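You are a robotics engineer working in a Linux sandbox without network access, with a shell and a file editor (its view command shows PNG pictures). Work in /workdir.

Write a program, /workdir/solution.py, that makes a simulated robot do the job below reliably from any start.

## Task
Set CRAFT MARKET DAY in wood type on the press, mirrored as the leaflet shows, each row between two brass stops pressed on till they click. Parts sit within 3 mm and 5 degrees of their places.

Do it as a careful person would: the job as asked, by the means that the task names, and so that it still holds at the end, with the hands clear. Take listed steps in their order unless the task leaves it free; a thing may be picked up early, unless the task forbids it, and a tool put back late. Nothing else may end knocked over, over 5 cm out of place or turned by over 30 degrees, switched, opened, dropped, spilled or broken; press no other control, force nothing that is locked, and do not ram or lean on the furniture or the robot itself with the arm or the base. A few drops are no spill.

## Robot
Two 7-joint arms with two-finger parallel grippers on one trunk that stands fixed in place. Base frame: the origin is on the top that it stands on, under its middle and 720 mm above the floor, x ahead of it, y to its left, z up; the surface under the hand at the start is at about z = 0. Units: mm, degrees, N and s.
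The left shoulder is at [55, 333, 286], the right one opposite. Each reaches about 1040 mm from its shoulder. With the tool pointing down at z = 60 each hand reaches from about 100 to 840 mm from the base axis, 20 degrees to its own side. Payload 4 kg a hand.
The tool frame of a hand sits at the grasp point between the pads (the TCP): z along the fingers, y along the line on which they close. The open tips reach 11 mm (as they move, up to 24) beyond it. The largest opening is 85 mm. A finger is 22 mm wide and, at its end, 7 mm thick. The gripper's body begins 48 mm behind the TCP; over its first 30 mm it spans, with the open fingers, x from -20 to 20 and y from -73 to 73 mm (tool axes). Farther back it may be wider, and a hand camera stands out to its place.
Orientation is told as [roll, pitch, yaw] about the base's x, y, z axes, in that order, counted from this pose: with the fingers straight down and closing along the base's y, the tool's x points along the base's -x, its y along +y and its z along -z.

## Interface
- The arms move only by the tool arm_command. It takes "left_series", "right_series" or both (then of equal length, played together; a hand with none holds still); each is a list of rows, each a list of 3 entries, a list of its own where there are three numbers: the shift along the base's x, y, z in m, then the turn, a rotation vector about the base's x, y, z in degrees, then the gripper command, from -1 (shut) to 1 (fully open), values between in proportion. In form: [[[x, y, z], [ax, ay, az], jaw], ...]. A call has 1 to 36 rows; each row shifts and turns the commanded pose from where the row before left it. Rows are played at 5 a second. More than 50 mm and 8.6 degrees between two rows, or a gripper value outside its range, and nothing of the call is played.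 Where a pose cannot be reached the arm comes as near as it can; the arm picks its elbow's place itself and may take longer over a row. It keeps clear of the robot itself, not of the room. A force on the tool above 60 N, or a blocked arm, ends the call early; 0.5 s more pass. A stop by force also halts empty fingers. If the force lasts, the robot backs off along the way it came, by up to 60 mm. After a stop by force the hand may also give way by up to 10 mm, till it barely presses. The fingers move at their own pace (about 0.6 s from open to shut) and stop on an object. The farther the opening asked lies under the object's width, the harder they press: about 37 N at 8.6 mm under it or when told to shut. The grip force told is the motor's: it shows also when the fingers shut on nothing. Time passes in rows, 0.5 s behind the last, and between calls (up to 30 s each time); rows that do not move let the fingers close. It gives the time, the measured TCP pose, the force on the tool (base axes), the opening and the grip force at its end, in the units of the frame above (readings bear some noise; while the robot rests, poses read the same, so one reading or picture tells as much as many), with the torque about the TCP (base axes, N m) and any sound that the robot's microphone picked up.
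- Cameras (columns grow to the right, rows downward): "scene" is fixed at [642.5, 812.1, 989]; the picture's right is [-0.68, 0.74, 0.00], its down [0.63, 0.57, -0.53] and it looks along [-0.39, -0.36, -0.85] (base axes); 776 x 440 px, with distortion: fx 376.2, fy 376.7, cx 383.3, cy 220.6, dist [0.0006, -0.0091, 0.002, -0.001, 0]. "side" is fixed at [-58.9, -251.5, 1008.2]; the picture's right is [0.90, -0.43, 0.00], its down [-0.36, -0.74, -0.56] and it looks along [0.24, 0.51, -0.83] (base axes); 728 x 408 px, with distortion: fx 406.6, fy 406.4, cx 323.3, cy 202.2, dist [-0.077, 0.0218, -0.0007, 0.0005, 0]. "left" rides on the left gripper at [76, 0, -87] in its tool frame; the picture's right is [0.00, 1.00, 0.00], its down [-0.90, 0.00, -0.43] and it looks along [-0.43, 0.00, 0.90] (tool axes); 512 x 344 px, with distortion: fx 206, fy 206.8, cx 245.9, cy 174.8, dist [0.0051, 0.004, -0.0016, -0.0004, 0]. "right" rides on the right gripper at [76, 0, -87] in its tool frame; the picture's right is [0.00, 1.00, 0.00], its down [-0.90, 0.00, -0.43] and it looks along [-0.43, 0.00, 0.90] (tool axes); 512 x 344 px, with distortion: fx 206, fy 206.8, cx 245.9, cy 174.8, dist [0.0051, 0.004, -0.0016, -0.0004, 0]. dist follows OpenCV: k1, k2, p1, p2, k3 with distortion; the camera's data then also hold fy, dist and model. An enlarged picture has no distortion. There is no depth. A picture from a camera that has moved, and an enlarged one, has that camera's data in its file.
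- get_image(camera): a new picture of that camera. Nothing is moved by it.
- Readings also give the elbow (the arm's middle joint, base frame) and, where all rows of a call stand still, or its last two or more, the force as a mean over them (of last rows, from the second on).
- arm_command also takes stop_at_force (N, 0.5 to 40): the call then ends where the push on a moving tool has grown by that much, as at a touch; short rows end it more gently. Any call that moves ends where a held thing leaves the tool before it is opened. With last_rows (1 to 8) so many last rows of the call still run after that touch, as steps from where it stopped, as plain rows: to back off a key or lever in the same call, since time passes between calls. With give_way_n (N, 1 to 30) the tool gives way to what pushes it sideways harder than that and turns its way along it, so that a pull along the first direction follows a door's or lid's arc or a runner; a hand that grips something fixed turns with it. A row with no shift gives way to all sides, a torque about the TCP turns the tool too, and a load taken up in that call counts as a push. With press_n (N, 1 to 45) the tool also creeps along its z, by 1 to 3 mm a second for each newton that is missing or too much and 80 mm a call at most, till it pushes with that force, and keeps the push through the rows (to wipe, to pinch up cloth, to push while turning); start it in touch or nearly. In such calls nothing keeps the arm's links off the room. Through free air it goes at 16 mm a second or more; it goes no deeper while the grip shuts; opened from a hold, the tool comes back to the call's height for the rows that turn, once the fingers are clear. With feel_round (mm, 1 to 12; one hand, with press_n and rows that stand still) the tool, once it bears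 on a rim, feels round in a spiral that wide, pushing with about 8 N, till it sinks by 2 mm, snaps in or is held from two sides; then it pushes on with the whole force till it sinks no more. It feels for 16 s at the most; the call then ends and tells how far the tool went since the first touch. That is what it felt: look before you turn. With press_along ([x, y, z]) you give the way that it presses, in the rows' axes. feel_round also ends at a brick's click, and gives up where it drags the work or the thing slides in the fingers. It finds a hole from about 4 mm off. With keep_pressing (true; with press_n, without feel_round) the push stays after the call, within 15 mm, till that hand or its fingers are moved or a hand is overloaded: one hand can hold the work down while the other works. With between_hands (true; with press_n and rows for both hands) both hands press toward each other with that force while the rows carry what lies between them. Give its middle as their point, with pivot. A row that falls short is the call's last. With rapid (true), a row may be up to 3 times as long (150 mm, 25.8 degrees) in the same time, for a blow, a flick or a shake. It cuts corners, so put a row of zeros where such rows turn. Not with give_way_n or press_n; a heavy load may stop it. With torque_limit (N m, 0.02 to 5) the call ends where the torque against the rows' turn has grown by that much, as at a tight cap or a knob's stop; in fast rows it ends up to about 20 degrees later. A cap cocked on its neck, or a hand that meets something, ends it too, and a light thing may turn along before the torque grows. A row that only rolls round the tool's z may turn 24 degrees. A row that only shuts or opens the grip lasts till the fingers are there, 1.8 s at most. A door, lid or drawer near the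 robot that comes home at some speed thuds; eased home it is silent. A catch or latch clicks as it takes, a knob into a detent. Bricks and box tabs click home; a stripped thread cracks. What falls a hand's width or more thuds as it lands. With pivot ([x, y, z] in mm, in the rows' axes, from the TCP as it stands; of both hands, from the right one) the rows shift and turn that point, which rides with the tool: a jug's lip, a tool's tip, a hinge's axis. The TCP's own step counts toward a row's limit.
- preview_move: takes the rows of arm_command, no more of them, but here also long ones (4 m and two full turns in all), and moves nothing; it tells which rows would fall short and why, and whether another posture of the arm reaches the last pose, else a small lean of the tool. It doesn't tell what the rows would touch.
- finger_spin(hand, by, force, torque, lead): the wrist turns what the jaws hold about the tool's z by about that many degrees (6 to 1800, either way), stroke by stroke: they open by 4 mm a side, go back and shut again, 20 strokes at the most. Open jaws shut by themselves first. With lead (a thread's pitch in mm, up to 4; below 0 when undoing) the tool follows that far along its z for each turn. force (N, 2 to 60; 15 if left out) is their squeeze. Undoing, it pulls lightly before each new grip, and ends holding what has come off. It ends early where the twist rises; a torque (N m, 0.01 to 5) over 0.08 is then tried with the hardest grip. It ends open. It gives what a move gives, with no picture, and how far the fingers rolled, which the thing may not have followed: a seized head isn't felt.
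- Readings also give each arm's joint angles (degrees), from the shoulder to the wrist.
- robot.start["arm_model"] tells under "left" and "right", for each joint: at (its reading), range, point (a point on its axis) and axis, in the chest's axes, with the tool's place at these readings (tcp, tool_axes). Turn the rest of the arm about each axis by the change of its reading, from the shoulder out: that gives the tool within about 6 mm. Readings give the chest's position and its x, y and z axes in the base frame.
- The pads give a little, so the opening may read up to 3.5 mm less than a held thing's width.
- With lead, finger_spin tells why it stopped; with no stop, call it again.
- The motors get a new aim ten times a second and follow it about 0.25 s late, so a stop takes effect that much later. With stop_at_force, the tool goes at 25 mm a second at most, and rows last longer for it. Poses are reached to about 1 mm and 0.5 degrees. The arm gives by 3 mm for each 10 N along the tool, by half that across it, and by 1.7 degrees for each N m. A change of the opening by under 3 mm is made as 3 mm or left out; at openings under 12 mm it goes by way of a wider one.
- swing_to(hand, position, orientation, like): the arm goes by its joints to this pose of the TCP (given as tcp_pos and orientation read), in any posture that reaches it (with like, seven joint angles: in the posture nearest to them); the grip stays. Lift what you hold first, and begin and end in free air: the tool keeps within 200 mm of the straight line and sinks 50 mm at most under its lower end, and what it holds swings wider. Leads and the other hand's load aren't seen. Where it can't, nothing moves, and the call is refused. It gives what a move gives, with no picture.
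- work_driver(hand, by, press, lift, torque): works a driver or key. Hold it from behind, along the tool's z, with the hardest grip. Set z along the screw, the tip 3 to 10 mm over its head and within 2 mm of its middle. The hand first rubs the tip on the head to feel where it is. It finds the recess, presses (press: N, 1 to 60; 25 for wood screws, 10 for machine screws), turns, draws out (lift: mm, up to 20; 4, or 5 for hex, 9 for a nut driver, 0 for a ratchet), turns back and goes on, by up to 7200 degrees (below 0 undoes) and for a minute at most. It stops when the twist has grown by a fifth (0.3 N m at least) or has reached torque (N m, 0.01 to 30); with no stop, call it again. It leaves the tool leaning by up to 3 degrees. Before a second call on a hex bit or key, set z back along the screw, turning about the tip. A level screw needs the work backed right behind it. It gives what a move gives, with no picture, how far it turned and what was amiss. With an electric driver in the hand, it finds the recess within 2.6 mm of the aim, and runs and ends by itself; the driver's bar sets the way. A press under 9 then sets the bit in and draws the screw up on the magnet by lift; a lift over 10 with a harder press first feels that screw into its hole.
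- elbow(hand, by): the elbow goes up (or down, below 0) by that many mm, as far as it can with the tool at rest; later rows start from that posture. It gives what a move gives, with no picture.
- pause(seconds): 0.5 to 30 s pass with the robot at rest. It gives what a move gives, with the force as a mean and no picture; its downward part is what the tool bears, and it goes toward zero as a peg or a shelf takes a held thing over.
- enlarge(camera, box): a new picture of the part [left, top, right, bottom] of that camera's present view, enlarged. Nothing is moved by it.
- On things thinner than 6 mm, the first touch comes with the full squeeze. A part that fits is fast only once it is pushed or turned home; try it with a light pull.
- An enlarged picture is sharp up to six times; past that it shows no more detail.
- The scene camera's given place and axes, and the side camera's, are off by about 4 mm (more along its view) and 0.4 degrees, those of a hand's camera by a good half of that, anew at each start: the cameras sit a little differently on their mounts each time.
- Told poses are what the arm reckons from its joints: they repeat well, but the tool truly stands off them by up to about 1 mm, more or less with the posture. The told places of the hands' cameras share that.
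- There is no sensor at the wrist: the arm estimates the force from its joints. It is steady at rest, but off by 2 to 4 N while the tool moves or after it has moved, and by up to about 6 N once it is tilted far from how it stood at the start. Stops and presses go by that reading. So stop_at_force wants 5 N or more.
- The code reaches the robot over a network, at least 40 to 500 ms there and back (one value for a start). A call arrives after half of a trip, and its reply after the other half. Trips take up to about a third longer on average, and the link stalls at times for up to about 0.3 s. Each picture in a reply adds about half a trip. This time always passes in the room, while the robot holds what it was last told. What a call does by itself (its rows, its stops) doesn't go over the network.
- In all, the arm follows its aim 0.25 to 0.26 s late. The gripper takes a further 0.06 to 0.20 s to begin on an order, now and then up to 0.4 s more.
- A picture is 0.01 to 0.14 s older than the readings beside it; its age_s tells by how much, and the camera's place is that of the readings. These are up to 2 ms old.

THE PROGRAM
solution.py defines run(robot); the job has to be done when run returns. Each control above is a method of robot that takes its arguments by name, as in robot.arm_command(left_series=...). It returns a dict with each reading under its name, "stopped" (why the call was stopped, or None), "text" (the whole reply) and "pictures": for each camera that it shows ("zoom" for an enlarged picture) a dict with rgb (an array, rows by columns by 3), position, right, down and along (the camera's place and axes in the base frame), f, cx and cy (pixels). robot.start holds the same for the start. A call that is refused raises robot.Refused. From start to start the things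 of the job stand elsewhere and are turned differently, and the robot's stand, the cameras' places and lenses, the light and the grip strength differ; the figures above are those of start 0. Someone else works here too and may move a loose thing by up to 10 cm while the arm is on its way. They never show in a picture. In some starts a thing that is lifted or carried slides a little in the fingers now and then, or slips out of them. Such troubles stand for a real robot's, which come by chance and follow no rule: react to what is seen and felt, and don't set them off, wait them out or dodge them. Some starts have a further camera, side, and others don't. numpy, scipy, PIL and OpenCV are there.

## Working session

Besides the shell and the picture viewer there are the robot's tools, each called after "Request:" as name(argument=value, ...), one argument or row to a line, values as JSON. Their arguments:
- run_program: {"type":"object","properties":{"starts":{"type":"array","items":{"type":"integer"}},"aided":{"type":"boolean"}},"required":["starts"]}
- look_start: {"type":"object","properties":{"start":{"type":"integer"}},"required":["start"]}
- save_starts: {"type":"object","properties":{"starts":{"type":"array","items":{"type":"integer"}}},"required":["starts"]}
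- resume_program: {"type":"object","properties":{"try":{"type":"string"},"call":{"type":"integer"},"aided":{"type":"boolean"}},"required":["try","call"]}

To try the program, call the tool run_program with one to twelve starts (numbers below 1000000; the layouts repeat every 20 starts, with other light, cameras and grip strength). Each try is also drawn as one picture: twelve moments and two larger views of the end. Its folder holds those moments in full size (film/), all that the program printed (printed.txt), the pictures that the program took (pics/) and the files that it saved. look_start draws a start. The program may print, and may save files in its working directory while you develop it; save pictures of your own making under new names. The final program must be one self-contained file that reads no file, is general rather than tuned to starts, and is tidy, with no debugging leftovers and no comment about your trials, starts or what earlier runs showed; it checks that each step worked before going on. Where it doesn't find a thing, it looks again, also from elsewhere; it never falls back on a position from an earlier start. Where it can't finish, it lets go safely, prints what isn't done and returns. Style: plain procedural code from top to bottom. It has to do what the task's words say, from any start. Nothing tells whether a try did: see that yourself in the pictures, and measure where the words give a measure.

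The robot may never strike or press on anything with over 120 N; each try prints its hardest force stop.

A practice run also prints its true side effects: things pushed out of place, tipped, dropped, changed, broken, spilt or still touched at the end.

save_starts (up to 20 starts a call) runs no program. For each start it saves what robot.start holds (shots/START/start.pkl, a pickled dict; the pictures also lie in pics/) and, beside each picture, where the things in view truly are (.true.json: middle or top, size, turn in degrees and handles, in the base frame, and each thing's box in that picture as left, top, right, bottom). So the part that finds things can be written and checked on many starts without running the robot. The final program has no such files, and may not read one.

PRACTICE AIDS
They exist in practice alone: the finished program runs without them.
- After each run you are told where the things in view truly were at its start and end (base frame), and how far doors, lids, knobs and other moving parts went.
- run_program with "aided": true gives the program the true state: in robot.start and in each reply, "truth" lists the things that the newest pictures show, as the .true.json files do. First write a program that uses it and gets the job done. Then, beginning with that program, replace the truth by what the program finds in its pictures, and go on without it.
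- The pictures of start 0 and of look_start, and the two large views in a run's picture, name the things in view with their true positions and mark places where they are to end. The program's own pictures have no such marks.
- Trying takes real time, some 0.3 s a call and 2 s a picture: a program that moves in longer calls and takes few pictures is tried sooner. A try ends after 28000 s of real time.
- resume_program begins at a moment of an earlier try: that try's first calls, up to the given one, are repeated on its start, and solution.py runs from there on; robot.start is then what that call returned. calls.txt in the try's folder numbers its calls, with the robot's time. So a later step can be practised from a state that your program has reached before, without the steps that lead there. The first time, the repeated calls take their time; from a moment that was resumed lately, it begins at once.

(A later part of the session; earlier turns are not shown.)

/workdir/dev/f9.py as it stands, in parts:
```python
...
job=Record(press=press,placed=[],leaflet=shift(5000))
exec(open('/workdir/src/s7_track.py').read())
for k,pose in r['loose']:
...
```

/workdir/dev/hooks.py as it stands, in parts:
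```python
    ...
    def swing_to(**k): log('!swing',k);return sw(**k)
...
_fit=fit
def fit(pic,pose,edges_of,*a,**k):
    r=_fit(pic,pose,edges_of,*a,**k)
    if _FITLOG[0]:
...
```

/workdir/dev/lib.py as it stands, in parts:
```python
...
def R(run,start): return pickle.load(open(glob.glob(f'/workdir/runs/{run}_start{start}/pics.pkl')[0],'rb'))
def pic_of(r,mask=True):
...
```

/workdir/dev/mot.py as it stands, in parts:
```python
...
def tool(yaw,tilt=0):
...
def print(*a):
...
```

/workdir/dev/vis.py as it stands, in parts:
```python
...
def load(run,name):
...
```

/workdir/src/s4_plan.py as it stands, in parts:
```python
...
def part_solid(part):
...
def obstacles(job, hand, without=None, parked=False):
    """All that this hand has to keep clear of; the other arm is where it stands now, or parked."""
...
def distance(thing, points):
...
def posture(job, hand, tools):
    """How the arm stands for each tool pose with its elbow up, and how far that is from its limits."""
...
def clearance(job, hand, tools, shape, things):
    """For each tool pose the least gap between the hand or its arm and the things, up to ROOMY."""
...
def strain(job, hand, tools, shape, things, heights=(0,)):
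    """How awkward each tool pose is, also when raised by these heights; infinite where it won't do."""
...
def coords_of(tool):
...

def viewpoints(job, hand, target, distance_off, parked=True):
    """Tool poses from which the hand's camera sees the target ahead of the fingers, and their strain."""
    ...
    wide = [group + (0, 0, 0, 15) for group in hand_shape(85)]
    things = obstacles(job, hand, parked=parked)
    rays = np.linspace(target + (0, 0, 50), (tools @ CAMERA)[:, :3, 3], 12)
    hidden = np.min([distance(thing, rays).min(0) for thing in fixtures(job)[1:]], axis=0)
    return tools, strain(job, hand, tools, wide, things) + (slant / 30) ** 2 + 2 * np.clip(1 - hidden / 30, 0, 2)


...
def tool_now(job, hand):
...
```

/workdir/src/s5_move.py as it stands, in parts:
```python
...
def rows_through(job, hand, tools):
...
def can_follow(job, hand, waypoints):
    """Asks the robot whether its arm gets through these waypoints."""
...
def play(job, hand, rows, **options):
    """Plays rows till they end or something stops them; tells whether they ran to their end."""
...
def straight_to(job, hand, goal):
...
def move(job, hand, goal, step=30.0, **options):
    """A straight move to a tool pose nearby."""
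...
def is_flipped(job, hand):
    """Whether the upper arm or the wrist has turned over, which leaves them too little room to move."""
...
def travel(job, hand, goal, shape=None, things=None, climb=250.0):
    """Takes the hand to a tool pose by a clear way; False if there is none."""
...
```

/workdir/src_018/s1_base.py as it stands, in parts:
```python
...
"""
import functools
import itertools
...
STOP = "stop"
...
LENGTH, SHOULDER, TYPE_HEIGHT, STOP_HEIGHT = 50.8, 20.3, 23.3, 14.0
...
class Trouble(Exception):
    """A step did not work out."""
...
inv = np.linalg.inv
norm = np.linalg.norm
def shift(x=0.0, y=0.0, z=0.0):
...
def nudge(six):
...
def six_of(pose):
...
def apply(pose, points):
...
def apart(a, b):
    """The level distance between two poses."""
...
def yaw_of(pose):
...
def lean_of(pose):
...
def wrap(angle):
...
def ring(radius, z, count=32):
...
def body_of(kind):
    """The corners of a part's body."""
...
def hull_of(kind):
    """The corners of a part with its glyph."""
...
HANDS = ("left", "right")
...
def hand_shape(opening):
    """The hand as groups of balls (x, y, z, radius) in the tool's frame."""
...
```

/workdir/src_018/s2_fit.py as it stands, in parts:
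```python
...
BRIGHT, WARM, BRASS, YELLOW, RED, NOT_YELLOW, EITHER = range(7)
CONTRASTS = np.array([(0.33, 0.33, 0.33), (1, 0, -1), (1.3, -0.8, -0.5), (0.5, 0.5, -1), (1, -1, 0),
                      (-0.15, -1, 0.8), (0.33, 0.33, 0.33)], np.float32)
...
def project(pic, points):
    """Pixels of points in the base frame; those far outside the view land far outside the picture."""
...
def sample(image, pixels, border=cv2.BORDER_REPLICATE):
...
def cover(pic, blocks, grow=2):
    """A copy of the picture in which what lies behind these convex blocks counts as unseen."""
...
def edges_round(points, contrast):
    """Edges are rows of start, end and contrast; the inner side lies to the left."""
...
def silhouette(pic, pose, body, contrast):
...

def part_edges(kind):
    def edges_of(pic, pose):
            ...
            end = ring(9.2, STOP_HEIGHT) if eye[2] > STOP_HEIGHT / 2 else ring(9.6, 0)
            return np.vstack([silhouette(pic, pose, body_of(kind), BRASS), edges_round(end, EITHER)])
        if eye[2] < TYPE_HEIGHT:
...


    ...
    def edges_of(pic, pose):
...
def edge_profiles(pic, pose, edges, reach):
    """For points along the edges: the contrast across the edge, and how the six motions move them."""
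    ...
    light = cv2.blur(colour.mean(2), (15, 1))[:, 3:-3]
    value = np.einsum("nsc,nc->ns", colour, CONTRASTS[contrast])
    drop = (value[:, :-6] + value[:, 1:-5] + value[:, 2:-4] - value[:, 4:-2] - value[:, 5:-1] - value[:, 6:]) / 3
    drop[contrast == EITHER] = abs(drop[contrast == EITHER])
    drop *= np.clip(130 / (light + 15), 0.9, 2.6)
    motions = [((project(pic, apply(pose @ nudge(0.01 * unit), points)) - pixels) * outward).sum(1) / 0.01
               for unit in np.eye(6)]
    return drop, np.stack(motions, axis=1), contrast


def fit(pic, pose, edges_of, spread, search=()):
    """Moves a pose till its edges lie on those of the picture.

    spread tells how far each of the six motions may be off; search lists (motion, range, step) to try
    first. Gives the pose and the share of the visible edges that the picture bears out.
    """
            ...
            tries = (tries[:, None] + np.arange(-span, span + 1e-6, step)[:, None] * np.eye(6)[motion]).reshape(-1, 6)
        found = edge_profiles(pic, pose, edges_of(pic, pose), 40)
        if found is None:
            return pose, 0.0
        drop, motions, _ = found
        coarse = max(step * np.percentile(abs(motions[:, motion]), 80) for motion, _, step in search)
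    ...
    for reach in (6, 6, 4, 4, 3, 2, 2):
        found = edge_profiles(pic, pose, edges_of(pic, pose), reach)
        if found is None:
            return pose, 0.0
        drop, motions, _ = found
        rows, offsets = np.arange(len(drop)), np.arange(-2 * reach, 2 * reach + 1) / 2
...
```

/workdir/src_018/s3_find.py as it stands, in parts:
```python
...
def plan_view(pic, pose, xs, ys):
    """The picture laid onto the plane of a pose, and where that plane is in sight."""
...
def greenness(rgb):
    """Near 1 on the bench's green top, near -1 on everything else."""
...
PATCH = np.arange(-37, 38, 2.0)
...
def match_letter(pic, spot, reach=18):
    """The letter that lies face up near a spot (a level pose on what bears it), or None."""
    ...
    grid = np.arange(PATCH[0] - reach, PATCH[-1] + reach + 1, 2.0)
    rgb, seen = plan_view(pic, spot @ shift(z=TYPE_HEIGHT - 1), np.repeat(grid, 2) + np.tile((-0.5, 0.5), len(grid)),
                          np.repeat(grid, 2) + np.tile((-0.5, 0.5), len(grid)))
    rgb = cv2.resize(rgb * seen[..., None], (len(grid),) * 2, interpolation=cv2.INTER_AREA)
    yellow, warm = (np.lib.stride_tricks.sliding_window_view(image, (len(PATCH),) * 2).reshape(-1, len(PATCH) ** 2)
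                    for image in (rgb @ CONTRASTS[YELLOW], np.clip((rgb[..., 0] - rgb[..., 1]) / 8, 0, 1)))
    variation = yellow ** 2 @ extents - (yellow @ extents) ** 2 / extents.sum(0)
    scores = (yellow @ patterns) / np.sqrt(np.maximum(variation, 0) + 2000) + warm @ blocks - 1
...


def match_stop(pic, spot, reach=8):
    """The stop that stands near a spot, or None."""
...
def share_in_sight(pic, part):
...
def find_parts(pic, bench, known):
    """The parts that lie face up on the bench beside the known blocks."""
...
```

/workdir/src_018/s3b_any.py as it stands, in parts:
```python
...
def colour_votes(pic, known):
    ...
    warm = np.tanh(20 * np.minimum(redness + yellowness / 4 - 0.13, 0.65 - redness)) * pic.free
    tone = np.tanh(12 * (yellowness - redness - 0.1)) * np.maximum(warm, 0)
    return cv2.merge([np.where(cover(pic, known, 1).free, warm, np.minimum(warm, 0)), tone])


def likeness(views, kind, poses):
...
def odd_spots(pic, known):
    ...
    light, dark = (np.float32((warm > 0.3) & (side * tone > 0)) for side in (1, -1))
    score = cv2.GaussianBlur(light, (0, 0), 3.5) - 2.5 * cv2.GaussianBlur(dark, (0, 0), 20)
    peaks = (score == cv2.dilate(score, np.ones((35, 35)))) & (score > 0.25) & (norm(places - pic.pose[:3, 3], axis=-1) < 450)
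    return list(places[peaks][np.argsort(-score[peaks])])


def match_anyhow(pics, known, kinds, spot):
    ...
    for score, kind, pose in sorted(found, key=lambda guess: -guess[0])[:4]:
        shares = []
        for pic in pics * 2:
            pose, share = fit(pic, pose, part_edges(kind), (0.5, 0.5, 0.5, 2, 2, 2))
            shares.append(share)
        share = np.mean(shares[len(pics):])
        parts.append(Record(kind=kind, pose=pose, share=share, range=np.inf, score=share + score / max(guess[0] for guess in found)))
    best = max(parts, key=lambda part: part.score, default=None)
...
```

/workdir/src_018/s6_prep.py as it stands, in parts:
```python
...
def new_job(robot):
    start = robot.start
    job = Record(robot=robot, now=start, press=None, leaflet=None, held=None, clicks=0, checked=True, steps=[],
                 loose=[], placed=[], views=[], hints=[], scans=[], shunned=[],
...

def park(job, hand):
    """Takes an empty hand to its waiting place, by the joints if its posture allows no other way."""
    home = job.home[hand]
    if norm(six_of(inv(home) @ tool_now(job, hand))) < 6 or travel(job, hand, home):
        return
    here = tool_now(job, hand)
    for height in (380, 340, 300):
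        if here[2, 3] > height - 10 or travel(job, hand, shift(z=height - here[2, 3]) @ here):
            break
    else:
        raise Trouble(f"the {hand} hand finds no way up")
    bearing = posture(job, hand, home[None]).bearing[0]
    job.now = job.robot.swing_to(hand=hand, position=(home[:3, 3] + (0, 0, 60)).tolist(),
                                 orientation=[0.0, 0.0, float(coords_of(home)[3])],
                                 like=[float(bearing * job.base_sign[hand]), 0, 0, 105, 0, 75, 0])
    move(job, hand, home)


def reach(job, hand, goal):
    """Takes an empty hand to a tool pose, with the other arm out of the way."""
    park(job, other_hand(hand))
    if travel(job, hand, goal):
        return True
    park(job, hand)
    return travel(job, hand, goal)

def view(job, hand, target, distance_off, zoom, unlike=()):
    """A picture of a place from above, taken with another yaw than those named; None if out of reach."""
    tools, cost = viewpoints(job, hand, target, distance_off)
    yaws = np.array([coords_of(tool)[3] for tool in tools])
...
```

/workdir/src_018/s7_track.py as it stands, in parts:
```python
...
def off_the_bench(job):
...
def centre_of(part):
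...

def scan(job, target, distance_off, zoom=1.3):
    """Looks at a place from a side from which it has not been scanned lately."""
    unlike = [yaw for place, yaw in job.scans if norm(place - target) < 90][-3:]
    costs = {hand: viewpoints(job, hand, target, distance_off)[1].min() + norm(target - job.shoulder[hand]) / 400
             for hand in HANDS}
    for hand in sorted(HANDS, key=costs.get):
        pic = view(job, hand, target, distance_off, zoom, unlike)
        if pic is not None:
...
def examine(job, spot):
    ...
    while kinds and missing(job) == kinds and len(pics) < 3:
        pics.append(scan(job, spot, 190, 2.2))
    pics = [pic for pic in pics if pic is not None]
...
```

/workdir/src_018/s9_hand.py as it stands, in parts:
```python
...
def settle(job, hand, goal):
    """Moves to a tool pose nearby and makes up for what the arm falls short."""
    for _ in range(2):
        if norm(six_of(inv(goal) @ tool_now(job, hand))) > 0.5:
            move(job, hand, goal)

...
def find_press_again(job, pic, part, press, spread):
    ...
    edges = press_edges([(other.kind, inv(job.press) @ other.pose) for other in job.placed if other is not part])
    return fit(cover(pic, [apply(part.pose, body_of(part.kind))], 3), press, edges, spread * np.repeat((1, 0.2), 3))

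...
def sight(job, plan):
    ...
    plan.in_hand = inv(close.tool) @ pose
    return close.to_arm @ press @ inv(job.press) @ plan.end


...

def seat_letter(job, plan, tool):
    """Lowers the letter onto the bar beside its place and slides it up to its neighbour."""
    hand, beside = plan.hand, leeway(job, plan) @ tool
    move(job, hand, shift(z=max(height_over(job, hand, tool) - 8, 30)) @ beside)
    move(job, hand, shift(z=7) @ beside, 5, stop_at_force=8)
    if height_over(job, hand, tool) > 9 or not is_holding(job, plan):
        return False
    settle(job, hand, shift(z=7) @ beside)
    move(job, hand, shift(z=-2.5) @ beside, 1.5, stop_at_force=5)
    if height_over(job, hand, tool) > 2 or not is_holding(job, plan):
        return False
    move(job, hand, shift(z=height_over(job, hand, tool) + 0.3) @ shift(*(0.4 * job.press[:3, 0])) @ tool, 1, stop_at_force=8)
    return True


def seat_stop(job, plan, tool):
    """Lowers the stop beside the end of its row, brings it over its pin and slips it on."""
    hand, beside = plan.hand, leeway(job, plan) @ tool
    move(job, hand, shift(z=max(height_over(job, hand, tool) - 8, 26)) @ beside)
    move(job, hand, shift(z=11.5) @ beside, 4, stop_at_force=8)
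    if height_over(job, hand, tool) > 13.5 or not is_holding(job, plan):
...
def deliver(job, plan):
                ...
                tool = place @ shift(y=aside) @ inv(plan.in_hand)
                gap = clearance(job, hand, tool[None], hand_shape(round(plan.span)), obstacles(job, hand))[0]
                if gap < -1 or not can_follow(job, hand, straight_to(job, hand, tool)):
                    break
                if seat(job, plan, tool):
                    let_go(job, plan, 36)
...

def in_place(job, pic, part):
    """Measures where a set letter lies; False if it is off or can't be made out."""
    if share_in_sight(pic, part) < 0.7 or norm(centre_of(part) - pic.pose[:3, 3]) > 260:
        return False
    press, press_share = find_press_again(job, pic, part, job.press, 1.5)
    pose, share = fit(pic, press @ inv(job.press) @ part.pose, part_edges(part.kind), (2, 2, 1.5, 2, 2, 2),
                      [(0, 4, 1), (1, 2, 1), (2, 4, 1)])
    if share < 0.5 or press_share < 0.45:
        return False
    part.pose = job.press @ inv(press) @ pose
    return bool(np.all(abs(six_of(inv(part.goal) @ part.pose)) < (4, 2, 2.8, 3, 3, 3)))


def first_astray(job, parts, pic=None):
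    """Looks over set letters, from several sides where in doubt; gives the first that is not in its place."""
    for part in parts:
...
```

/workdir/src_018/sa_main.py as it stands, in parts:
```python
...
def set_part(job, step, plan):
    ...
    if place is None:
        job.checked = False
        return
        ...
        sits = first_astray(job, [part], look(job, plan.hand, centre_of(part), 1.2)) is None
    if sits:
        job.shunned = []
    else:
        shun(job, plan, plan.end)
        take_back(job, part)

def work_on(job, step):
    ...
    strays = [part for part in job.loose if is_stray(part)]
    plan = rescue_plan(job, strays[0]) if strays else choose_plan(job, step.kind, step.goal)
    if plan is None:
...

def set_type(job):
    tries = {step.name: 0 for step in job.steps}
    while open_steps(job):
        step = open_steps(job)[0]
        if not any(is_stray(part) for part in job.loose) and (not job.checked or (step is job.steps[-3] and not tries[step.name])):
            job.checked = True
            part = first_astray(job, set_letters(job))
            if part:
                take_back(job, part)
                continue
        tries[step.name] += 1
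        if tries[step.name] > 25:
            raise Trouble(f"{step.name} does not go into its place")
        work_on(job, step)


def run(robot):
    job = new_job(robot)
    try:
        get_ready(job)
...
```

```bash
cd /workdir && cat > dev/ed.py <<'EOF'
def sub(f,a,b,n=1):
    s=open('/workdir/src/'+f).read();assert s.count(a)>=1,(f,a);open('/workdir/src/'+f,'w').write(s.replace(a,b) if n==0 else s.replace(a,b,n))
def func(f,name,new):
    import re
    s=open('/workdir/src/'+f).read();m=re.search(r'^def '+name+r'\(.*?(?=^(?:def |@|# ---|[A-Z_]+ = )|\Z)',s,re.S|re.M);assert m,(f,name)
    open('/workdir/src/'+f,'w').write(s[:m.start()]+(new.strip('\n')+'\n\n\n' if new else '')+s[m.end():])
EOF
python3 - <<'EOF'
exec(open('dev/ed.py').read())
func('s6_prep.py','park','''
def park(job, hand):
    """Takes an empty hand to its waiting place, by the joints if its posture allows no other way."""
    home = job.home[hand]
    arrived = norm(six_of(inv(home) @ tool_now(job, hand))) < 6 or (not is_flipped(job, hand) and travel(job, hand, home))
    if arrived and not is_flipped(job, hand):
        return
    here, tucked = tool_now(job, hand), home.copy()
    tucked[:3, 3] = *(0.65 * home[:2, 3] + 0.35 * job.shoulder[hand][:2]), 200
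    like = [float(posture(job, hand, home[None]).bearing[0] * job.base_sign[hand]), 0, 0, 105, 0, 75, 0]
    for start in [shift(z=max(height - here[2, 3], 0)) @ here for height in (300, 380, 230)] + [tucked]:
        if travel(job, hand, start):
            try:
                job.now = job.robot.swing_to(hand=hand, position=home[:3, 3].tolist(), like=like,
                                             orientation=[0.0, 0.0, float(coords_of(home)[3])])
                return
            except job.robot.Refused:
                continue
    raise Trouble(f"the {hand} hand finds no way to its waiting place")
''')
sub('s6_prep.py','''    if travel(job, hand, goal):
        return True
    park(job, hand)''','''    if not is_flipped(job, hand) and travel(job, hand, goal):
        return True
    park(job, hand)''')
# joint fit over several pictures
sub('s2_fit.py','''    value = np.einsum("nsc,nc->ns", colour, CONTRASTS[contrast])
    drop = (value[:, :-6] + value[:, 1:-5] + value[:, 2:-4] - value[:, 4:-2] - value[:, 5:-1] - value[:, 6:]) / 3
    drop[contrast == EITHER] = abs(drop[contrast == EITHER])
    drop *= np.clip(130 / (light + 15), 0.9, 2.6)
    motions = [((project(pic, apply(pose @ nudge(0.01 * unit), points)) - pixels) * outward).sum(1) / 0.01
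               for unit in np.eye(6)]
    return drop, np.stack(motions, axis=1), contrast
''','''    change = (colour[:, :-6] + colour[:, 1:-5] + colour[:, 2:-4] - colour[:, 4:-2] - colour[:, 5:-1] - colour[:, 6:]) / 3
    drop = np.einsum("nsc,nc->ns", change, CONTRASTS[contrast])
    drop[contrast == EITHER] = np.sqrt(np.mean(change[contrast == EITHER] ** 2, axis=2))
    drop *= np.clip(130 / (light + 15), 0.9, 2.6)
    motions = [((project(pic, apply(pose @ nudge(0.01 * unit), points)) - pixels) * outward).sum(1) / 0.01
               for unit in np.eye(6)]
    return drop, np.stack(motions, axis=1)


def all_profiles(pics, pose, edges_of, reach):
    found = [edge_profiles(pic, pose, edges_of(pic, pose), reach) for pic in pics]
    return [np.concatenate(arrays) for arrays in zip(*filter(None, found))]
''')
sub('s2_fit.py','def fit(pic, pose, edges_of, spread, search=()):\n    """Moves a pose till its edges lie on those of the picture.','def fit(pics, pose, edges_of, spread, search=()):\n    """Moves a pose till its edges lie on those of the pictures.')
sub('s2_fit.py','that the picture bears out','that the pictures bear out')
sub('s2_fit.py','''        found = edge_profiles(pic, pose, edges_of(pic, pose), 40)
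        if found is None:
            return pose, 0.0
        drop, motions, _ = found''','''        found = all_profiles(pics, pose, edges_of, 40)
        if not found:
            return pose, 0.0
        drop, motions = found''')
sub('s2_fit.py','''        found = edge_profiles(pic, pose, edges_of(pic, pose), reach)
        if found is None:
            return pose, 0.0
        drop, motions, _ = found''','''        found = all_profiles(pics, pose, edges_of, reach)
        if not found:
            return pose, 0.0
        drop, motions = found''')
import re,glob
for f in glob.glob('src/s[3-9a]*.py'):
    s=open(f).read();t=re.sub(r'\bfit\(pic, ','fit([pic], ',s).replace('fit(cover(pic, [apply(part.pose, body_of(part.kind))], 3), press','fit([cover(pic, [apply(part.pose, body_of(part.kind))], 3)], press');open(f,'w').write(t)
sub('s3b_any.py','''        shares = []
        for pic in pics * 2:
            pose, share = fit([pic], pose, part_edges(kind), (0.5, 0.5, 0.5, 2, 2, 2))
            shares.append(share)
        share = np.mean(shares[len(pics):])
''','''        for _ in range(2):
            pose, share = fit(pics, pose, part_edges(kind), (3, 3, 3, 5, 5, 5))
''')
s=open('dev/hooks.py').read()
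s=s.replace("def fit(pic,pose,edges_of,*a,**k):\n    r=_fit(pic,pose,edges_of,*a,**k)","def fit(pics,pose,edges_of,*a,**k):\n    r=_fit(pics,pose,edges_of,*a,**k);pic=pics[0]")
open('dev/hooks.py','w').write(s)
EOF
grep -n "fit(" src/*.py | cut -c1-150
cat > dev/g2.py <<'EOF'
exec(open('/workdir/dev/lib.py').read())
# held stops: share at the logged pose and at wrong poses, for two edge models
def either(kind):
    f=part_edges(kind)
    def e(pic,pose):
        x=f(pic,pose);x[:,6]=EITHER;return x
    return e
res=[]
for s in (41,42,43,44,45,47,48,49,52,53):
    P=R('018',s)
    for i,r in enumerate(P):
        if not 18<r['opening']<21.5 or not r['fits'] or r['shot']['f']<400 or i==0 or not 18<P[i-1]['opening']<21.5: continue
        if r['shot']['f']<=P[i-1]['shot']['f']: continue
        pic=pic_of(r);pose=r['fits'][0][0];row=[]
        for e in (part_edges(STOP),either(STOP)):
            p,sh=fit([pic],pose,e,(1.5,1.5,1,1,1,.01),[(0,6,1),(1,2,1),(2,4,1)])
            row+=[sh,norm(six_of(inv(pose)@p)[:2])]+[max(fit([pic],pose@shift(*d),e,(.3,.3,.3,1,1,.01))[1] for d in((4,0,0),(-4,0,0),(0,0,-7),(8,0,0),(-8,0,0)))]
        res.append(row)
res=np.array(res);print(len(res));print(np.percentile(res,[0,5,25,50,75,95,100],axis=0))
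EOF
python3 dev/g2.py
```

```text
src/s2_fit.py:129:def fit(pics, pose, edges_of, spread, search=()):
src/s3_find.py:118:            pose, share = fit([pic], pose, part_edges(kind), (3, 3, 1, 0.3, 0.3, 4), [(0, 3, 1), (1, 3, 1), (5, 4, 2)])
src/s3_find.py:126:    pose, share = fit([pic], spot, part_edges(STOP), (4, 4, 1, 0.3, 0.3, 0.01), [(0, reach, 1), (1, reach, 1)])
src/s3b_any.py:97:            pose, share = fit(pics, pose, part_edges(kind), (3, 3, 3, 5, 5, 5))
src/s6_prep.py:73:    def misfit(values):
src/s6_prep.py:92:            pose, share = fit([pic], job.press, press_edges(), (10, 10, 4, 0.3, 0.3, 3),
src/s6_prep.py:104:        pose, _ = fit([pic], job.press, press_edges(), (2, 2, 2, 0.2, 0.2, 0.5))
src/s9_hand.py:51:    pose, share = fit([pic], part.pose, part_edges(part.kind), (1.5, 1.5, 1.5, 2, 2, 2), [(0, 3, 1), (1, 3, 1), (2, 3, 1)])
src/s9_hand.py:155:    return fit([cover(pic, [apply(part.pose, body_of(part.kind))], 3)], press, edges, spread * np.repeat((1, 0.2), 3))
src/s9_hand.py:162:    best, most = fit([pic], expected, part_edges(kind), spread, search)
src/s9_hand.py:166:            pose, share = fit([pic], guess, part_edges(kind), spread, search)
src/s9_hand.py:273:    pose, share = fit([pic], press @ inv(job.press) @ part.pose, part_edges(part.kind), (2, 2, 1.5, 2, 2, 2),
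56
[[0.4  0.01 0.24 0.76 0.02 0.3 ]
 [0.49 0.01 0.29 0.78 0.03 0.31]
 [0.7  0.02 0.32 0.94 0.08 0.36]
 [0.93 0.07 0.35 0.98 0.16 0.43]
 [0.98 0.14 0.43 1.   0.25 0.56]
 [1.   0.21 0.58 1.   0.46 0.73]
 [1.   0.51 1.   1.   0.63 1.  ]]
```

```bash
cd /workdir && grep -n "is_flipped" src/*.py | head && python3 - <<'EOF'
exec(open('dev/ed.py').read())
sub('s2_fit.py','def part_edges(kind):','def part_edges(kind, outline_contrast=BRASS):')
sub('s2_fit.py','silhouette(pic, pose, body_of(kind), BRASS), edges_round(end, EITHER)','silhouette(pic, pose, body_of(kind), outline_contrast), edges_round(end, EITHER)')
sub('s9_hand.py','fit([pic], expected, part_edges(kind), spread, search)','fit([pic], expected, part_edges(kind, EITHER), spread, search)')
sub('s9_hand.py','fit([pic], guess, part_edges(kind), spread, search)','fit([pic], guess, part_edges(kind, EITHER), spread, search)')
EOF
cat > dev/g3.py <<'EOF'
exec(open('/workdir/dev/lib.py').read())
# letter finder on survey pictures: recall against the surveyed list, for two feature sets
import multiprocessing as mp
src=open('/workdir/src/s3_find.py').read()
VAR={'old':src}
VAR['ny']=src.replace('rgb @ CONTRASTS[YELLOW], np.clip((rgb[..., 0] - rgb[..., 1]) / 8, 0, 1)','-rgb @ CONTRASTS[NOT_YELLOW], np.clip(np.maximum(rgb[..., 0] - rgb[..., 1], rgb[..., 0] - 230) / 8, 0, 1)')
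VAR['mix']=src.replace('rgb @ CONTRASTS[YELLOW], np.clip((rgb[..., 0] - rgb[..., 1]) / 8, 0, 1)','rgb @ CONTRASTS[YELLOW] + 3 * np.clip(rgb[..., 1] - 225, 0, 25), np.clip(np.maximum(rgb[..., 0] - rgb[..., 1], rgb[..., 0] - 230) / 8, 0, 1)')
def work(name):
    exec(VAR[name],globals());tot=[]
    for s in (41,42,43,44,45,47,48,49,52,53):
        P=R('018',s);J=pickle.load(open(f'runs/018_start{s}/job.pkl','rb'));n=hit=wrong=0;sc=[]
        for i in list(range(6,11))+([93,96,100,102,107] if s==48 else []):
            r=P[i];pic=pic_of(r);job=Record(press=J['press'],leaflet=J['leaflet'],placed=[],loose=[])
            parts=[p for p in find_parts(pic,job.press,off_the_bench(job)) if p.kind!=STOP]
            if i>50: print(name,i,[(p.kind,round(p.share,2),round(float(p.score),2)) for p in parts]);continue
            vis=cover(pic,off_the_bench(job),1)
            n+=sum(t.kind!=STOP and share_in_sight(vis,t)>.8 for t in J['loose'])
            for p in parts:
                ok=any(t.kind==p.kind and apart(t.pose,p.pose)<5 and abs(wrap(yaw_of(t.pose)-yaw_of(p.pose)))<10 for t in J['loose']);hit+=ok;wrong+=not ok;sc.append(p.score)
        tot.append((n,hit,wrong,round(float(np.percentile(sc,10)),2)))
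    return name,tot
for r in mp.Pool(2).map(work,list(VAR)): print(r)
EOF
time OMP_NUM_THREADS=1 python3 dev/g3.py
```

```text
src/s5_move.py:50:def is_flipped(job, hand):
src/s5_move.py:68:    stage = 4 if room < 150 or is_flipped(job, hand) else 8 if room < 250 else 18
src/s6_prep.py:28:    arrived = norm(six_of(inv(home) @ tool_now(job, hand))) < 6 or (not is_flipped(job, hand) and travel(job, hand, home))
src/s6_prep.py:29:    if arrived and not is_flipped(job, hand):
src/s6_prep.py:48:    if not is_flipped(job, hand) and travel(job, hand, goal):
ny 93 [('E', 0.89, 1.53)]
ny 96 [('T', 0.78, 1.58)]
ny 100 [('T', 0.83, 1.52)]
ny 102 [('T', 0.75, 1.5)]
ny 107 [('T', 0.85, 1.61)]
old 93 [('E', 0.89, 1.32)]
old 96 [('E', 0.94, 1.61)]
old 100 []
old 102 []
old 107 []
mix 93 [('E', 0.89, 1.48)]
mix 96 [('E', 0.94, 1.61)]
mix 100 [('T', 0.83, 1.49)]
mix 102 [('T', 0.75, 1.47)]
mix 107 [('T', 0.85, 1.57)]
('old', [(np.int64(18), 15, 0, 1.59), (np.int64(26), 26, 0, 1.64), (np.int64(24), 24, 0, 1.66), (np.int64(23), 23, 0, 1.67), (np.int64(16), 10, 0, 1.43), (np.int64(19), 19, 0, 1.67), (np.int64(23), 14, 0, 1.48), (np.int64(22), 22, 0, 1.73), (np.int64(19), 19, 0, 1.51), (np.int64(21), 21, 0, 1.69)])
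('ny', [(np.int64(18), 18, 0, 1.68), (np.int64(26), 26, 0, 1.66), (np.int64(24), 24, 0, 1.73), (np.int64(23), 23, 0, 1.7), (np.int64(16), 13, 3, 1.48), (np.int64(19), 19, 0, 1.72), (np.int64(23), 20, 0, 1.56), (np.int64(22), 22, 0, 1.78), (np.int64(19), 19, 0, 1.67), (np.int64(21), 21, 0, 1.74)])
('mix', [(np.int64(18), 17, 0, 1.6), (np.int64(26), 26, 0, 1.64), (np.int64(24), 24, 0, 1.66), (np.int64(23), 23, 0, 1.67), (np.int64(16), 11, 3, 1.41), (np.int64(19), 19, 0, 1.67), (np.int64(23), 21, 0, 1.5), (np.int64(22), 22, 0, 1.74), (np.int64(19), 19, 0, 1.55), (np.int64(21), 21, 0, 1.71)])
real	0m36.570s
user	0m52.646s
sys	0m1.122s
```

```bash
cd /workdir && python3 - <<'EOF'
exec(open('dev/ed.py').read())
sub('s3_find.py','''    yellow, warm = (np.lib.stride_tricks.sliding_window_view(image, (len(PATCH),) * 2).reshape(-1, len(PATCH) ** 2)
                    for image in (rgb @ CONTRASTS[YELLOW], np.clip((rgb[..., 0] - rgb[..., 1]) / 8, 0, 1)))
''','''    # In strong light the wood turns white, so a very bright pixel counts as warm too.
    warmth = np.clip((rgb[..., 0] - np.minimum(rgb[..., 1], 230)) / 8, 0, 1)
    yellow, warm = (np.lib.stride_tricks.sliding_window_view(image, (len(PATCH),) * 2).reshape(-1, len(PATCH) ** 2)
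                    for image in (-rgb @ CONTRASTS[NOT_YELLOW], warmth))
''')
sub('s3_find.py','''    rgb, seen = plan_view(pic, spot @ shift(z=TYPE_HEIGHT - 1), np.repeat(grid, 2) + np.tile((-0.5, 0.5), len(grid)),
                          np.repeat(grid, 2) + np.tile((-0.5, 0.5), len(grid)))
''','''    fine = np.repeat(grid, 2) + np.tile((-0.5, 0.5), len(grid))
    rgb, seen = plan_view(pic, spot @ shift(z=TYPE_HEIGHT - 1), fine, fine)
''')
func('s3_find.py','find_parts','''
def lumps(pic, bench, known):
    """Spots where something lies on the bench beside the known blocks, each with its half width, the widest first."""
    xs, ys = np.arange(-700, 701, 2.0), np.arange(-350, 461, 2.0)
    rgb, seen = plan_view(cover(pic, known, 1), bench @ shift(z=15), xs, ys)
    something = cv2.morphologyEx(np.uint8(seen & (greenness(rgb) < 0)), cv2.MORPH_CLOSE, np.ones((2, 2)))
    depth = 2 * cv2.GaussianBlur(cv2.distanceTransform(something, cv2.DIST_L2, 5), (0, 0), 1.5)
    rows, cols = np.nonzero((depth == cv2.dilate(depth, np.ones((13, 13)))) & (depth > 4) & (depth < 36))
    cells = sorted(zip(rows, cols), key=lambda cell: -depth[cell])
    return [(bench @ shift(xs[col], ys[row]), depth[row, col]) for row, col in cells]


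def find_parts(pic, bench, known):
    """The parts that lie face up on the bench beside the known blocks."""
    parts, tried = [], []
    # Parts that touch make one lump; the second round finds what is left of it.
    for _ in range(2):
        for spot, size in lumps(pic, bench, known + [apply(part.pose, hull_of(part.kind)) for part in parts]):
            round_it = sample(pic.rgb, project(pic, apply(spot, ring(55, 10)))[None])
            if np.mean(greenness(round_it) > 0) < 0.2 or any(apart(spot, other) < 4 for other in tried):
                continue
            if any(distance(part_solid(part), spot[:3, 3]) < 6 for part in parts):
                continue
            tried.append(spot)
            part = match_stop(pic, spot) if size < 13 else None
            part = part or (match_letter(pic, spot) if size > 8 else None)
            if part and share_in_sight(pic, part) > 0.8 and all(apart(part.pose, other.pose) > 18 for other in parts):
                parts.append(part)
    return parts
''')
EOF
cat > dev/g4.py <<'EOF'
exec(open('/workdir/dev/lib.py').read())
import multiprocessing as mp
def work(s):
    P=R('018',s);J=pickle.load(open(f'runs/018_start{s}/job.pkl','rb'));n=hit=wrong=st=0;out=[]
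    T=json.load(open(sorted(glob.glob(f'shots/{s%20}/pics/*scene.true.json'))[0]))
    for i in list(range(6,11))+([93,96,100,102,107] if s==48 else []):
        r=P[i];pic=pic_of(r);job=Record(press=J['press'],leaflet=J['leaflet'],placed=[],loose=[])
        parts=find_parts(pic,job.press,off_the_bench(job))
        if i>50: out.append((i,[(p.kind,round(p.share,2)) for p in parts]));continue
        for p in parts:
            ok=any(t.kind==p.kind and apart(t.pose,p.pose)<5 for t in J['loose']);hit+=ok;st+=p.kind==STOP
            if not ok: out.append((i,p.kind,p.pose[:2,3].round(),round(p.share,2)))
    return s,hit,st,out
for r in mp.Pool(2).map(work,(41,42,43,44,45,47,48,49,52,53)): print(r)
EOF
time OMP_NUM_THREADS=1 python3 dev/g4.py; python3 -c "
import json,glob
T=json.load(open(sorted(glob.glob('/workdir/shots/5/pics/*scene.true.json'))[0]));print(str(T)[:300])
for t in (T if isinstance(T,list) else T.get('things',[])): print(t.get('name'),t.get('middle'))"
```

```text
(41, 24, 6, [])
(42, 38, 12, [])
(43, 34, 10, [])
(44, 38, 15, [])
(45, 22, 9, [(6, 'D', array([248.,  31.]), 0.88), (7, 'M', array([134., -61.]), 0.8), (7, 'D', array([247.,  31.]), 0.97)])
(47, 29, 10, [])
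(48, 31, 11, [(93, [('E', 0.89), ('T', 0.76)]), (96, [('T', 0.78), ('E', 0.94)]), (100, [('T', 0.83), ('stop', 0.94)]), (102, [('T', 0.75)]), (107, [('T', 0.85)])])
(49, 33, 11, [])
(52, 28, 9, [])
(53, 30, 9, [])
{'time_s': 0.0, 'things': [{'name': 'wooden letter c', 'centre': [174.0, 763.0, 12.0], 'size': [31.0, 51.0, 23.0], 'yaw': -53.0, 'tilt': 0, 'foot_top_z': [0.0, 23.0], 'box': [259, 361, 295, 387]}, {'name': 'wooden letter r', 'centre': [306.0, -113.0, 12.0], 'size': [33.0, 51.0, 23.0], 'yaw': -40.0, 
wooden letter c None
wooden letter r None
wooden letter a None
wooden letter f None
wooden letter t None
wooden letter m None
wooden letter a None
wooden letter r None
wooden letter k None
wooden letter e None
wooden letter t None
wooden letter d None
wooden letter a None
wooden letter y None
brass stop None
brass stop None
real	0m10.145s
user	0m17.506s
sys	0m0.674s
```

```bash
cd /workdir && python3 -c "
import json,glob
T=json.load(open(sorted(glob.glob('/workdir/shots/5/pics/*scene.true.json'))[0]))
print([(t['name'][-1],t['centre'][:2]) for t in T['things']])"; python3 - <<'EOF'
exec(open('/workdir/dev/ed.py').read())
# overexposed wood in the colour votes; large pale things give no hints
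sub('s3b_any.py','''    tone = np.tanh(12 * (yellowness - redness - 0.1)) * np.maximum(warm, 0)
''','''    tone = np.tanh(12 * (yellowness - redness - 0.1)) * np.maximum(warm, 0)
    overexposed = (np.minimum(red, green) > np.maximum(blue + 14, 232)) & (pic.free > 0)
    warm[overexposed] = tone[overexposed] = 1
''')
sub('s3b_any.py','''    score = cv2.GaussianBlur(light, (0, 0), 3.5) - 2.5 * cv2.GaussianBlur(dark, (0, 0), 20)
''','''    score = cv2.GaussianBlur(light, (0, 0), 3.5) - cv2.GaussianBlur(2.5 * dark + light, (0, 0), 20)
''')
EOF
cat dev/h5.py | head -30; cat dev/f10.py | head -20; for l in $(seq 0 19); do echo -n "$l: "; for d in runs/*/job.pkl; do s=${d%/job.pkl}; s=${s##*start}; [ $((s%20)) = $l ] && echo -n "${d%/job.pkl} " | sed 's/runs\///'; done; echo; done
```

```text
[('c', [174.0, 763.0]), ('r', [306.0, -113.0]), ('a', [377.0, 640.0]), ('f', [223.0, -198.0]), ('t', [54.0, 654.0]), ('m', [134.0, -60.0]), ('a', [266.0, 772.0]), ('r', [224.0, -109.0]), ('k', [274.0, 697.0]), ('e', [413.0, -5.0]), ('t', [156.0, 582.0]), ('d', [247.0, 31.0]), ('a', [126.0, 4.0]), ('y', [17.0, 531.0]), ('p', [144.0, 68.0]), ('p', [211.0, 92.0])]
exec(open('/workdir/dev/lib.py').read())
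crops=[];n=0
for run,s in [('013',s) for s in (1,16)]+[('017',s) for s in (0,22,4,5,6)]:
    job=Record(**pickle.load(open(f'/workdir/runs/{run}_start{s}/job.pkl','rb')));P=R(run,s)
    for i,r in enumerate(P):
        if r['fits'] or i<6: continue
        pic=pic_of(r);job.press=r['press'];job.placed=[Record(kind=k,pose=p) for k,p in r['placed']]
        kb=known_blocks(job)
        known=kb[1:]+[apply(p,hull_of(k)) for k,p in r['loose']]+[apply(p.pose,hull_of(p.kind)) for p in find_parts(pic,job.press,kb)]
        t=time.time();sp=odd_spots(pic,known);n+=1
        for q in sp:
            c=project(pic,q);rr=45*pic.focal[0]/norm(q-pic.pose[:3,3])
            im=cv2.resize(cv2.getRectSubPix(np.uint8(np.clip(pic.rgb,0,255)),(int(2*rr),int(2*rr)),tuple(map(float,c))),(96,96))
            cv2.putText(im,f'{s}/{i}',(2,12),0,.4,(255,255,0),1);crops.append(im)
print(n,len(crops),time.time()-t);sheet(crops[::max(1,len(crops)//84+1)],14,'/workdir/dev/a.png')
exec(open('/workdir/dev/lib.py').read())
from collections import defaultdict
stat=defaultdict(list);_ms=match_stop
def match_stop(pic,spot,reach=8):
    pose,share=fit(pic,spot,part_edges(STOP),(4,4,1,.3,.3,.01),[(0,reach,1),(1,reach,1)])
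    top=sample(pic.rgb,project(pic,apply(pose,ring(6,STOP_HEIGHT)))[None])[0]
    true=any(p.kind==STOP and apart(p.pose,pose)<4 for p in job.loose)
    if share_in_sight(pic,Record(kind=STOP,pose=pose))>.8: stat['stop',true].append((share,np.ptp(top.mean(1))/top.mean(),greenness(top).mean()))
    return _ms(pic,spot,reach)
for run,s in [('013',s) for s in (0,1,2,3,4,5,6,7,16,18)]+[('016',0),('016',22),('016',6)]:
    job=Record(**pickle.load(open(f'/workdir/runs/013_start{s%20}/job.pkl','rb')));P=R(run,s)
    for i,r in enumerate(P[6:]):
        pic=pic_of(r);job.press=r['press'];job.placed=[Record(kind=k,pose=p) for k,p in r['placed']]
        if r['fits']:
            if r['opening']>40:
                print('held',fit(pic,r['fits'][0][0],part_edges('C'),(2,1,2,.5,3,.5))[1])
            continue
        for p in find_parts(pic,job.press,known_blocks(job)):
            o=min(job.loose,key=lambda o:apart(o.pose,p.pose));ok=o.kind==p.kind and apart(o.pose,p.pose)<4 and (p.kind==STOP or abs(wrap(yaw_of(o.pose)-yaw_of(p.pose)))<4)
            if not ok: print('BAD',run,s,i+6,p.kind,o.kind,round(apart(o.pose,p.pose),1),p.share,p.score)
0: 013_start0 017_start0 
1: 013_start1 018_start41 
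2: 013_start2 017_start22 018_start42 
3: 013_start3 018_start43 
4: 013_start4 017_start4 018_start44 
5: 013_start5 017_start5 018_start45 
6: 013_start6 017_start6 
7: 013_start7 018_start47 
8: 018_start48 
9: 018_start49 
10: 
11: 
12: 018_start52 
13: 018_start53 
14: 
15: 
16: 013_start16 
17: 
18: 013_start18 
19: 
```

```bash
cd /workdir && python3 - <<'EOF'
exec(open('dev/ed.py').read())
sub('s9_hand.py','''    return close.to_arm @ press @ inv(job.press) @ plan.end
''','''    place = close.to_arm @ press @ inv(job.press) @ plan.end
    # The arm knows the height better than a camera that looks from above.
    place[2, 3] = plan.end[2, 3]
    return place
''')
func('s9_hand.py','seat_letter','''
def seat_letter(job, plan, tool):
    """Lowers the letter onto the bar beside its place and slides it up to its neighbour."""
    hand, beside = plan.hand, leeway(job, plan) @ tool
    move(job, hand, shift(z=max(height_over(job, hand, tool) - 8, 30)) @ beside)
    move(job, hand, shift(z=7) @ beside, 5, stop_at_force=8)
    if height_over(job, hand, tool) > 10 or not is_holding(job, plan):
        return False
    settle(job, hand, shift(z=7) @ beside)
    move(job, hand, shift(z=-3.5) @ beside, 1.5, stop_at_force=5)
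    if height_over(job, hand, tool) > 1.6 and is_holding(job, plan):
        # The letter may stand on top of the bar: feel across it for the groove.
        across = [shift(*(1.5 * math.sin(angle) * job.press[:3, 1])) for angle in np.linspace(0, 2 * np.pi, 17)]
        play(job, hand, rows_through(job, hand, across), press_n=6, press_along=[0, 0, -1])
    if height_over(job, hand, tool) > 2.6 or not is_holding(job, plan):
        return False
    home = shift(z=height_over(job, hand, tool) + 0.3) @ shift(*(0.4 * job.press[:3, 0])) @ tool
    move(job, hand, home, 1, stop_at_force=8)
    return True
''')
sub('s9_hand.py','''                gap = clearance(job, hand, tool[None], hand_shape(round(plan.span)), obstacles(job, hand))[0]
                if gap < -1 or not can_follow(job, hand, straight_to(job, hand, tool)):
                    break
''','''                gap = clearance(job, hand, (plan.end @ inv(plan.in_hand))[None], hand_shape(round(plan.span)),
                                obstacles(job, hand))[0]
                if gap < -2 or not can_follow(job, hand, straight_to(job, hand, tool)):
                    break
''')
func('s9_hand.py','in_place','''
def in_place(job, pic, part):
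    """Measures where a set letter lies; False if it is off or can't be made out."""
    if share_in_sight(pic, part) < 0.7 or norm(centre_of(part) - pic.pose[:3, 3]) > 260:
        return False
    press, press_share = find_press_again(job, pic, part, job.press, 1.5)
    goal = press @ inv(job.press) @ part.goal
    pose, share = fit([pic], goal, part_edges(part.kind), (2, 2, 1.5, 2, 1, 2), [(0, 5, 1), (1, 2, 1), (2, 4, 1)])
    if share < 0.5 or press_share < 0.45:
        return False
    off = six_of(inv(goal) @ pose)
    sits = bool(np.all(abs(off) < (4.5, 2, 3.5, 3.5, 5, 3)))
    part.pose = part.goal @ (shift(off[0]) if sits else nudge(off))
    return sits
''')
sub('s4_plan.py','def viewpoints(job, hand, target, distance_off, parked=True):','def viewpoints(job, hand, target, distance_off, best_slant):')
sub('s4_plan.py','things = obstacles(job, hand, parked=parked)\n    rays','things = obstacles(job, hand, parked=True)\n    rays')
sub('s4_plan.py','''    return tools, strain(job, hand, tools, wide, things) + (slant / 30) ** 2 + 2 * np.clip(1 - hidden / 30, 0, 2)''',
'''    poorness = ((slant - best_slant) / 30) ** 2 + 2 * np.clip(1 - hidden / 30, 0, 2)
    return tools, strain(job, hand, tools, wide, things) + poorness''')
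sub('s6_prep.py','def view(job, hand, target, distance_off, zoom, unlike=()):','def view(job, hand, target, distance_off, zoom, unlike, slant=0):')
sub('s6_prep.py','viewpoints(job, hand, target, distance_off)','viewpoints(job, hand, target, distance_off, slant)')
sub('s7_track.py','def scan(job, target, distance_off, zoom=1.3):','def scan(job, target, distance_off, zoom=1.3, slant=0):')
sub('s7_track.py','''    costs = {hand: viewpoints(job, hand, target, distance_off)[1].min() + norm(target - job.shoulder[hand]) / 400
             for hand in HANDS}''','''    costs = {hand: viewpoints(job, hand, target, distance_off, slant)[1].min()
             + norm(target - job.shoulder[hand]) / 400 for hand in HANDS}''')
sub('s7_track.py','view(job, hand, target, distance_off, zoom, unlike)','view(job, hand, target, distance_off, zoom, unlike, slant)')
sub('s7_track.py','scan(job, spot, 190, 2.2)','scan(job, spot, 190, 2.2, 35 if pics else 0)')
sub('s6_prep.py','checked=True','upset=False')
sub('sa_main.py','job.checked = False','job.upset = True',0)
sub('sa_main.py','strays[0]','strays[-1]')
sub('sa_main.py','''    if sits:
        job.shunned = []
''','''    if sits:
        job.shunned = []
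        # Before the last stops close the rows, all letters are looked over once more.
        job.upset |= step is job.steps[-4]
''')
func('sa_main.py','set_type','''
def set_type(job):
    tries = collections.Counter()
    while open_steps(job):
        if job.upset and not any(is_stray(part) for part in job.loose):
            job.upset = False
            part = first_astray(job, set_letters(job))
            if part:
                take_back(job, part)
        step = open_steps(job)[0]
        tries[step.name] += 1
        if tries[step.name] > 25:
            raise Trouble(f"{step.name} does not go into its place")
        work_on(job, step)
    part = first_astray(job, set_letters(job))
    if part:
        take_back(job, part)
        raise Trouble(f"{part.name} is not seen in its place")
''')
sub('s1_base.py','import functools','import collections\nimport functools')
EOF
cat > dev/g5.py <<'EOF'
exec(open('/workdir/dev/lib.py').read())
for f in glob.glob('runs/*/any.pkl'):
    run,s=f.split('/')[1].split('_start');P=R(run,s)
    for idx,known,kinds,spot,r in pickle.load(open(f,'rb')):
        t=time.time();p=match_anyhow([pic_of(P[i]) for i in idx],known,kinds,spot)
        print(run,s,kinds,r and (r.kind,centre_of(r).round(1),round(r.share,2)),'->',p and (p.kind,centre_of(p).round(1),round(lean_of(p.pose)),round(p.share,2)),round(time.time()-t,1))
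EOF
python3 dev/g5.py
```

```text
018 41 ['C'] ('C', array([306.9, 366.9,  35.4]), np.float64(1.0)) -> ('C', array([306.9, 367.1,  35.3]), 9, 0.92) 3.7
018 41 ['stop'] ('stop', array([236.9, 490.4,  17.9]), np.float64(0.6)) -> ('stop', array([236.3, 489. ,  11.2]), 99, 0.65) 0.7
018 45 ['D', 'A', 'Y'] None -> None 12.6
```

```bash
cd /workdir && sed -i 's/hints=\[\],scans=\[\])/hints=[],scans=[],shunned=[],base_sign=dict(left=-1,right=1))/' dev/sim.py && python3 dev/sim.py 16 18; python3 -c "
import json,glob,pickle
for l in (16,18):
  T=json.load(open(sorted(glob.glob(f'/workdir/shots/{l}/pics/*scene.true.json'))[0]))
  print([(t['name'][-1],t['centre'][:2],t['yaw']) for t in T['things']])
  J=pickle.load(open(f'/workdir/runs/013_start{l}/job.pkl','rb'));print([(p.kind,p.pose[:2,3].round().tolist()) for p in J['loose']])"; ls shots/16/pics
```

```text
16: rows 568 t 12 s:r0 s:r0 s:l0 C:l0 R:r10 A:r0 F:r-10 T:l0 M:r30 A:r20 SEARCH['R'] TROUBLE a part that is needed can't be found or reached the R of MARKET
18: rows 372 t 13 s:r0 s:r0 s:l0 C:l20 R!:l20 R!:l-20 R>:r-10 R:r0 A:l0 SEARCH['F'] TROUBLE a part that is needed can't be found or reached the F of CRAFT
[('c', [686.0, 187.0], 170.0), ('r', [-122.0, -30.0], -143.0), ('a', [655.0, -56.0], -121.0), ('f', [-84.0, 136.0], 178.0), ('t', [777.0, 17.0], -171.0), ('m', [88.0, 155.0], 171.0), ('a', [816.0, -69.0], -177.0), ('r', [-12.0, 120.0], -157.0), ('k', [739.0, -69.0], 48.0), ('e', [78.0, -185.0], 168.0), ('t', [669.0, 78.0], -175.0), ('d', [96.0, -5.0], 138.0), ('a', [71.0, 80.0], -51.0), ('y', [594.0, 199.0], 179.0), ('p', [166.0, 167.0], -164.0), ('p', [150.0, 51.0], 180.0)]
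[('D', [96.0, -4.0]), ('E', [78.0, -184.0]), ('stop', [119.0, -94.0]), ('M', [88.0, 156.0]), ('A', [72.0, 80.0]), ('stop', [167.0, 168.0]), ('stop', [150.0, 52.0]), ('Y', [593.0, 198.0]), ('T', [777.0, 16.0]), ('T', [669.0, 78.0]), ('stop', [572.0, 122.0]), ('A', [817.0, -68.0]), ('A', [655.0, -56.0]), ('K', [740.0, -68.0]), ('stop', [599.0, 25.0]), ('R', [-12.0, 121.0]), ('F', [-84.0, 136.0]), ('stop', [564.0, 75.0]), ('C', [686.0, 187.0])]
[('c', [817.0, 111.0], 161.0), ('r', [-55.0, -101.0], -163.0), ('a', [582.0, 19.0], 176.0), ('f', [-123.0, 12.0], 163.0), ('t', [745.0, 83.0], -105.0), ('m', [-20.0, 187.0], 165.0), ('a', [821.0, -61.0], 161.0), ('r', [-33.0, 112.0], 164.0), ('k', [753.0, 1.0], 165.0), ('e', [40.0, -87.0], 93.0), ('t', [593.0, 113.0], -163.0), ('d', [126.0, -29.0], 171.0), ('a', [62.0, 167.0], -172.0), ('y', [633.0, 215.0], 166.0), ('p', [138.0, 184.0], 143.0), ('p', [140.0, -92.0], -153.0)]
[('D', [125.0, -30.0]), ('stop', [140.0, -92.0]), ('M', [-19.0, 187.0]), ('A', [64.0, 167.0]), ('R', [-32.0, 111.0]), ('stop', [139.0, 183.0]), ('stop', [112.0, 63.0]), ('A', [582.0, 17.0]), ('K', [754.0, -1.0]), ('Y', [633.0, 215.0]), ('A', [822.0, -61.0]), ('T', [745.0, 83.0]), ('T', [593.0, 113.0]), ('stop', [593.0, -94.0]), ('R', [-54.0, -102.0]), ('E', [41.0, -88.0]), ('stop', [459.0, 188.0]), ('C', [818.0, 111.0]), ('stop', [601.0, -36.0])]
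000_left.json
000_left.png
000_left.true.json
000_right.json
000_right.png
000_right.true.json
000_scene.json
000_scene.png
000_scene.true.json
000_side.json
000_side.png
000_side.true.json
```

Request:
look_start(
  start=16,
)

```text
clock: 0.0
left_tcp_pos: [508.2, 192.2, 268.3]
left_orientation: [0.0, 0.0, -0.1]
left_ft_force: [0.0, 0.0, 0.0]
left_moment: [0.0, 0.0, 0.0]
left_gripper_width: 85.1
left_grasp_force: 0.1
left_joint angles: [-13.8, 32.3, -51.5, 82.5, 25.4, 77.2, 141.2]
left_elbow: [273.0, 389.8, 644.1]
right_tcp_pos: [434.3, -151.9, 338.9]
right_orientation: [0.0, -0.1, 0.1]
right_ft_force: [0.0, 0.0, 0.0]
right_moment: [0.0, 0.0, 0.0]
right_gripper_width: 85.1
right_grasp_force: 0.0
right_joint angles: [-4.8, 18.8, -42.5, 83.0, 12.8, 83.0, 142.3]
right_elbow: [191.1, -348.0, 684.8]
chest position: [0.2, -0.1, 285.8]
chest axes: [[1.0, 0.0, 0.0], [0.0, 1.0, 0.0], [0.0, 0.0, 1.0]]
pictures: runs/021_start16/pics/000_scene.png, runs/021_start16/pics/000_right.png, runs/021_start16/pics/000_left.png, runs/021_start16/pics/000_side.png
```

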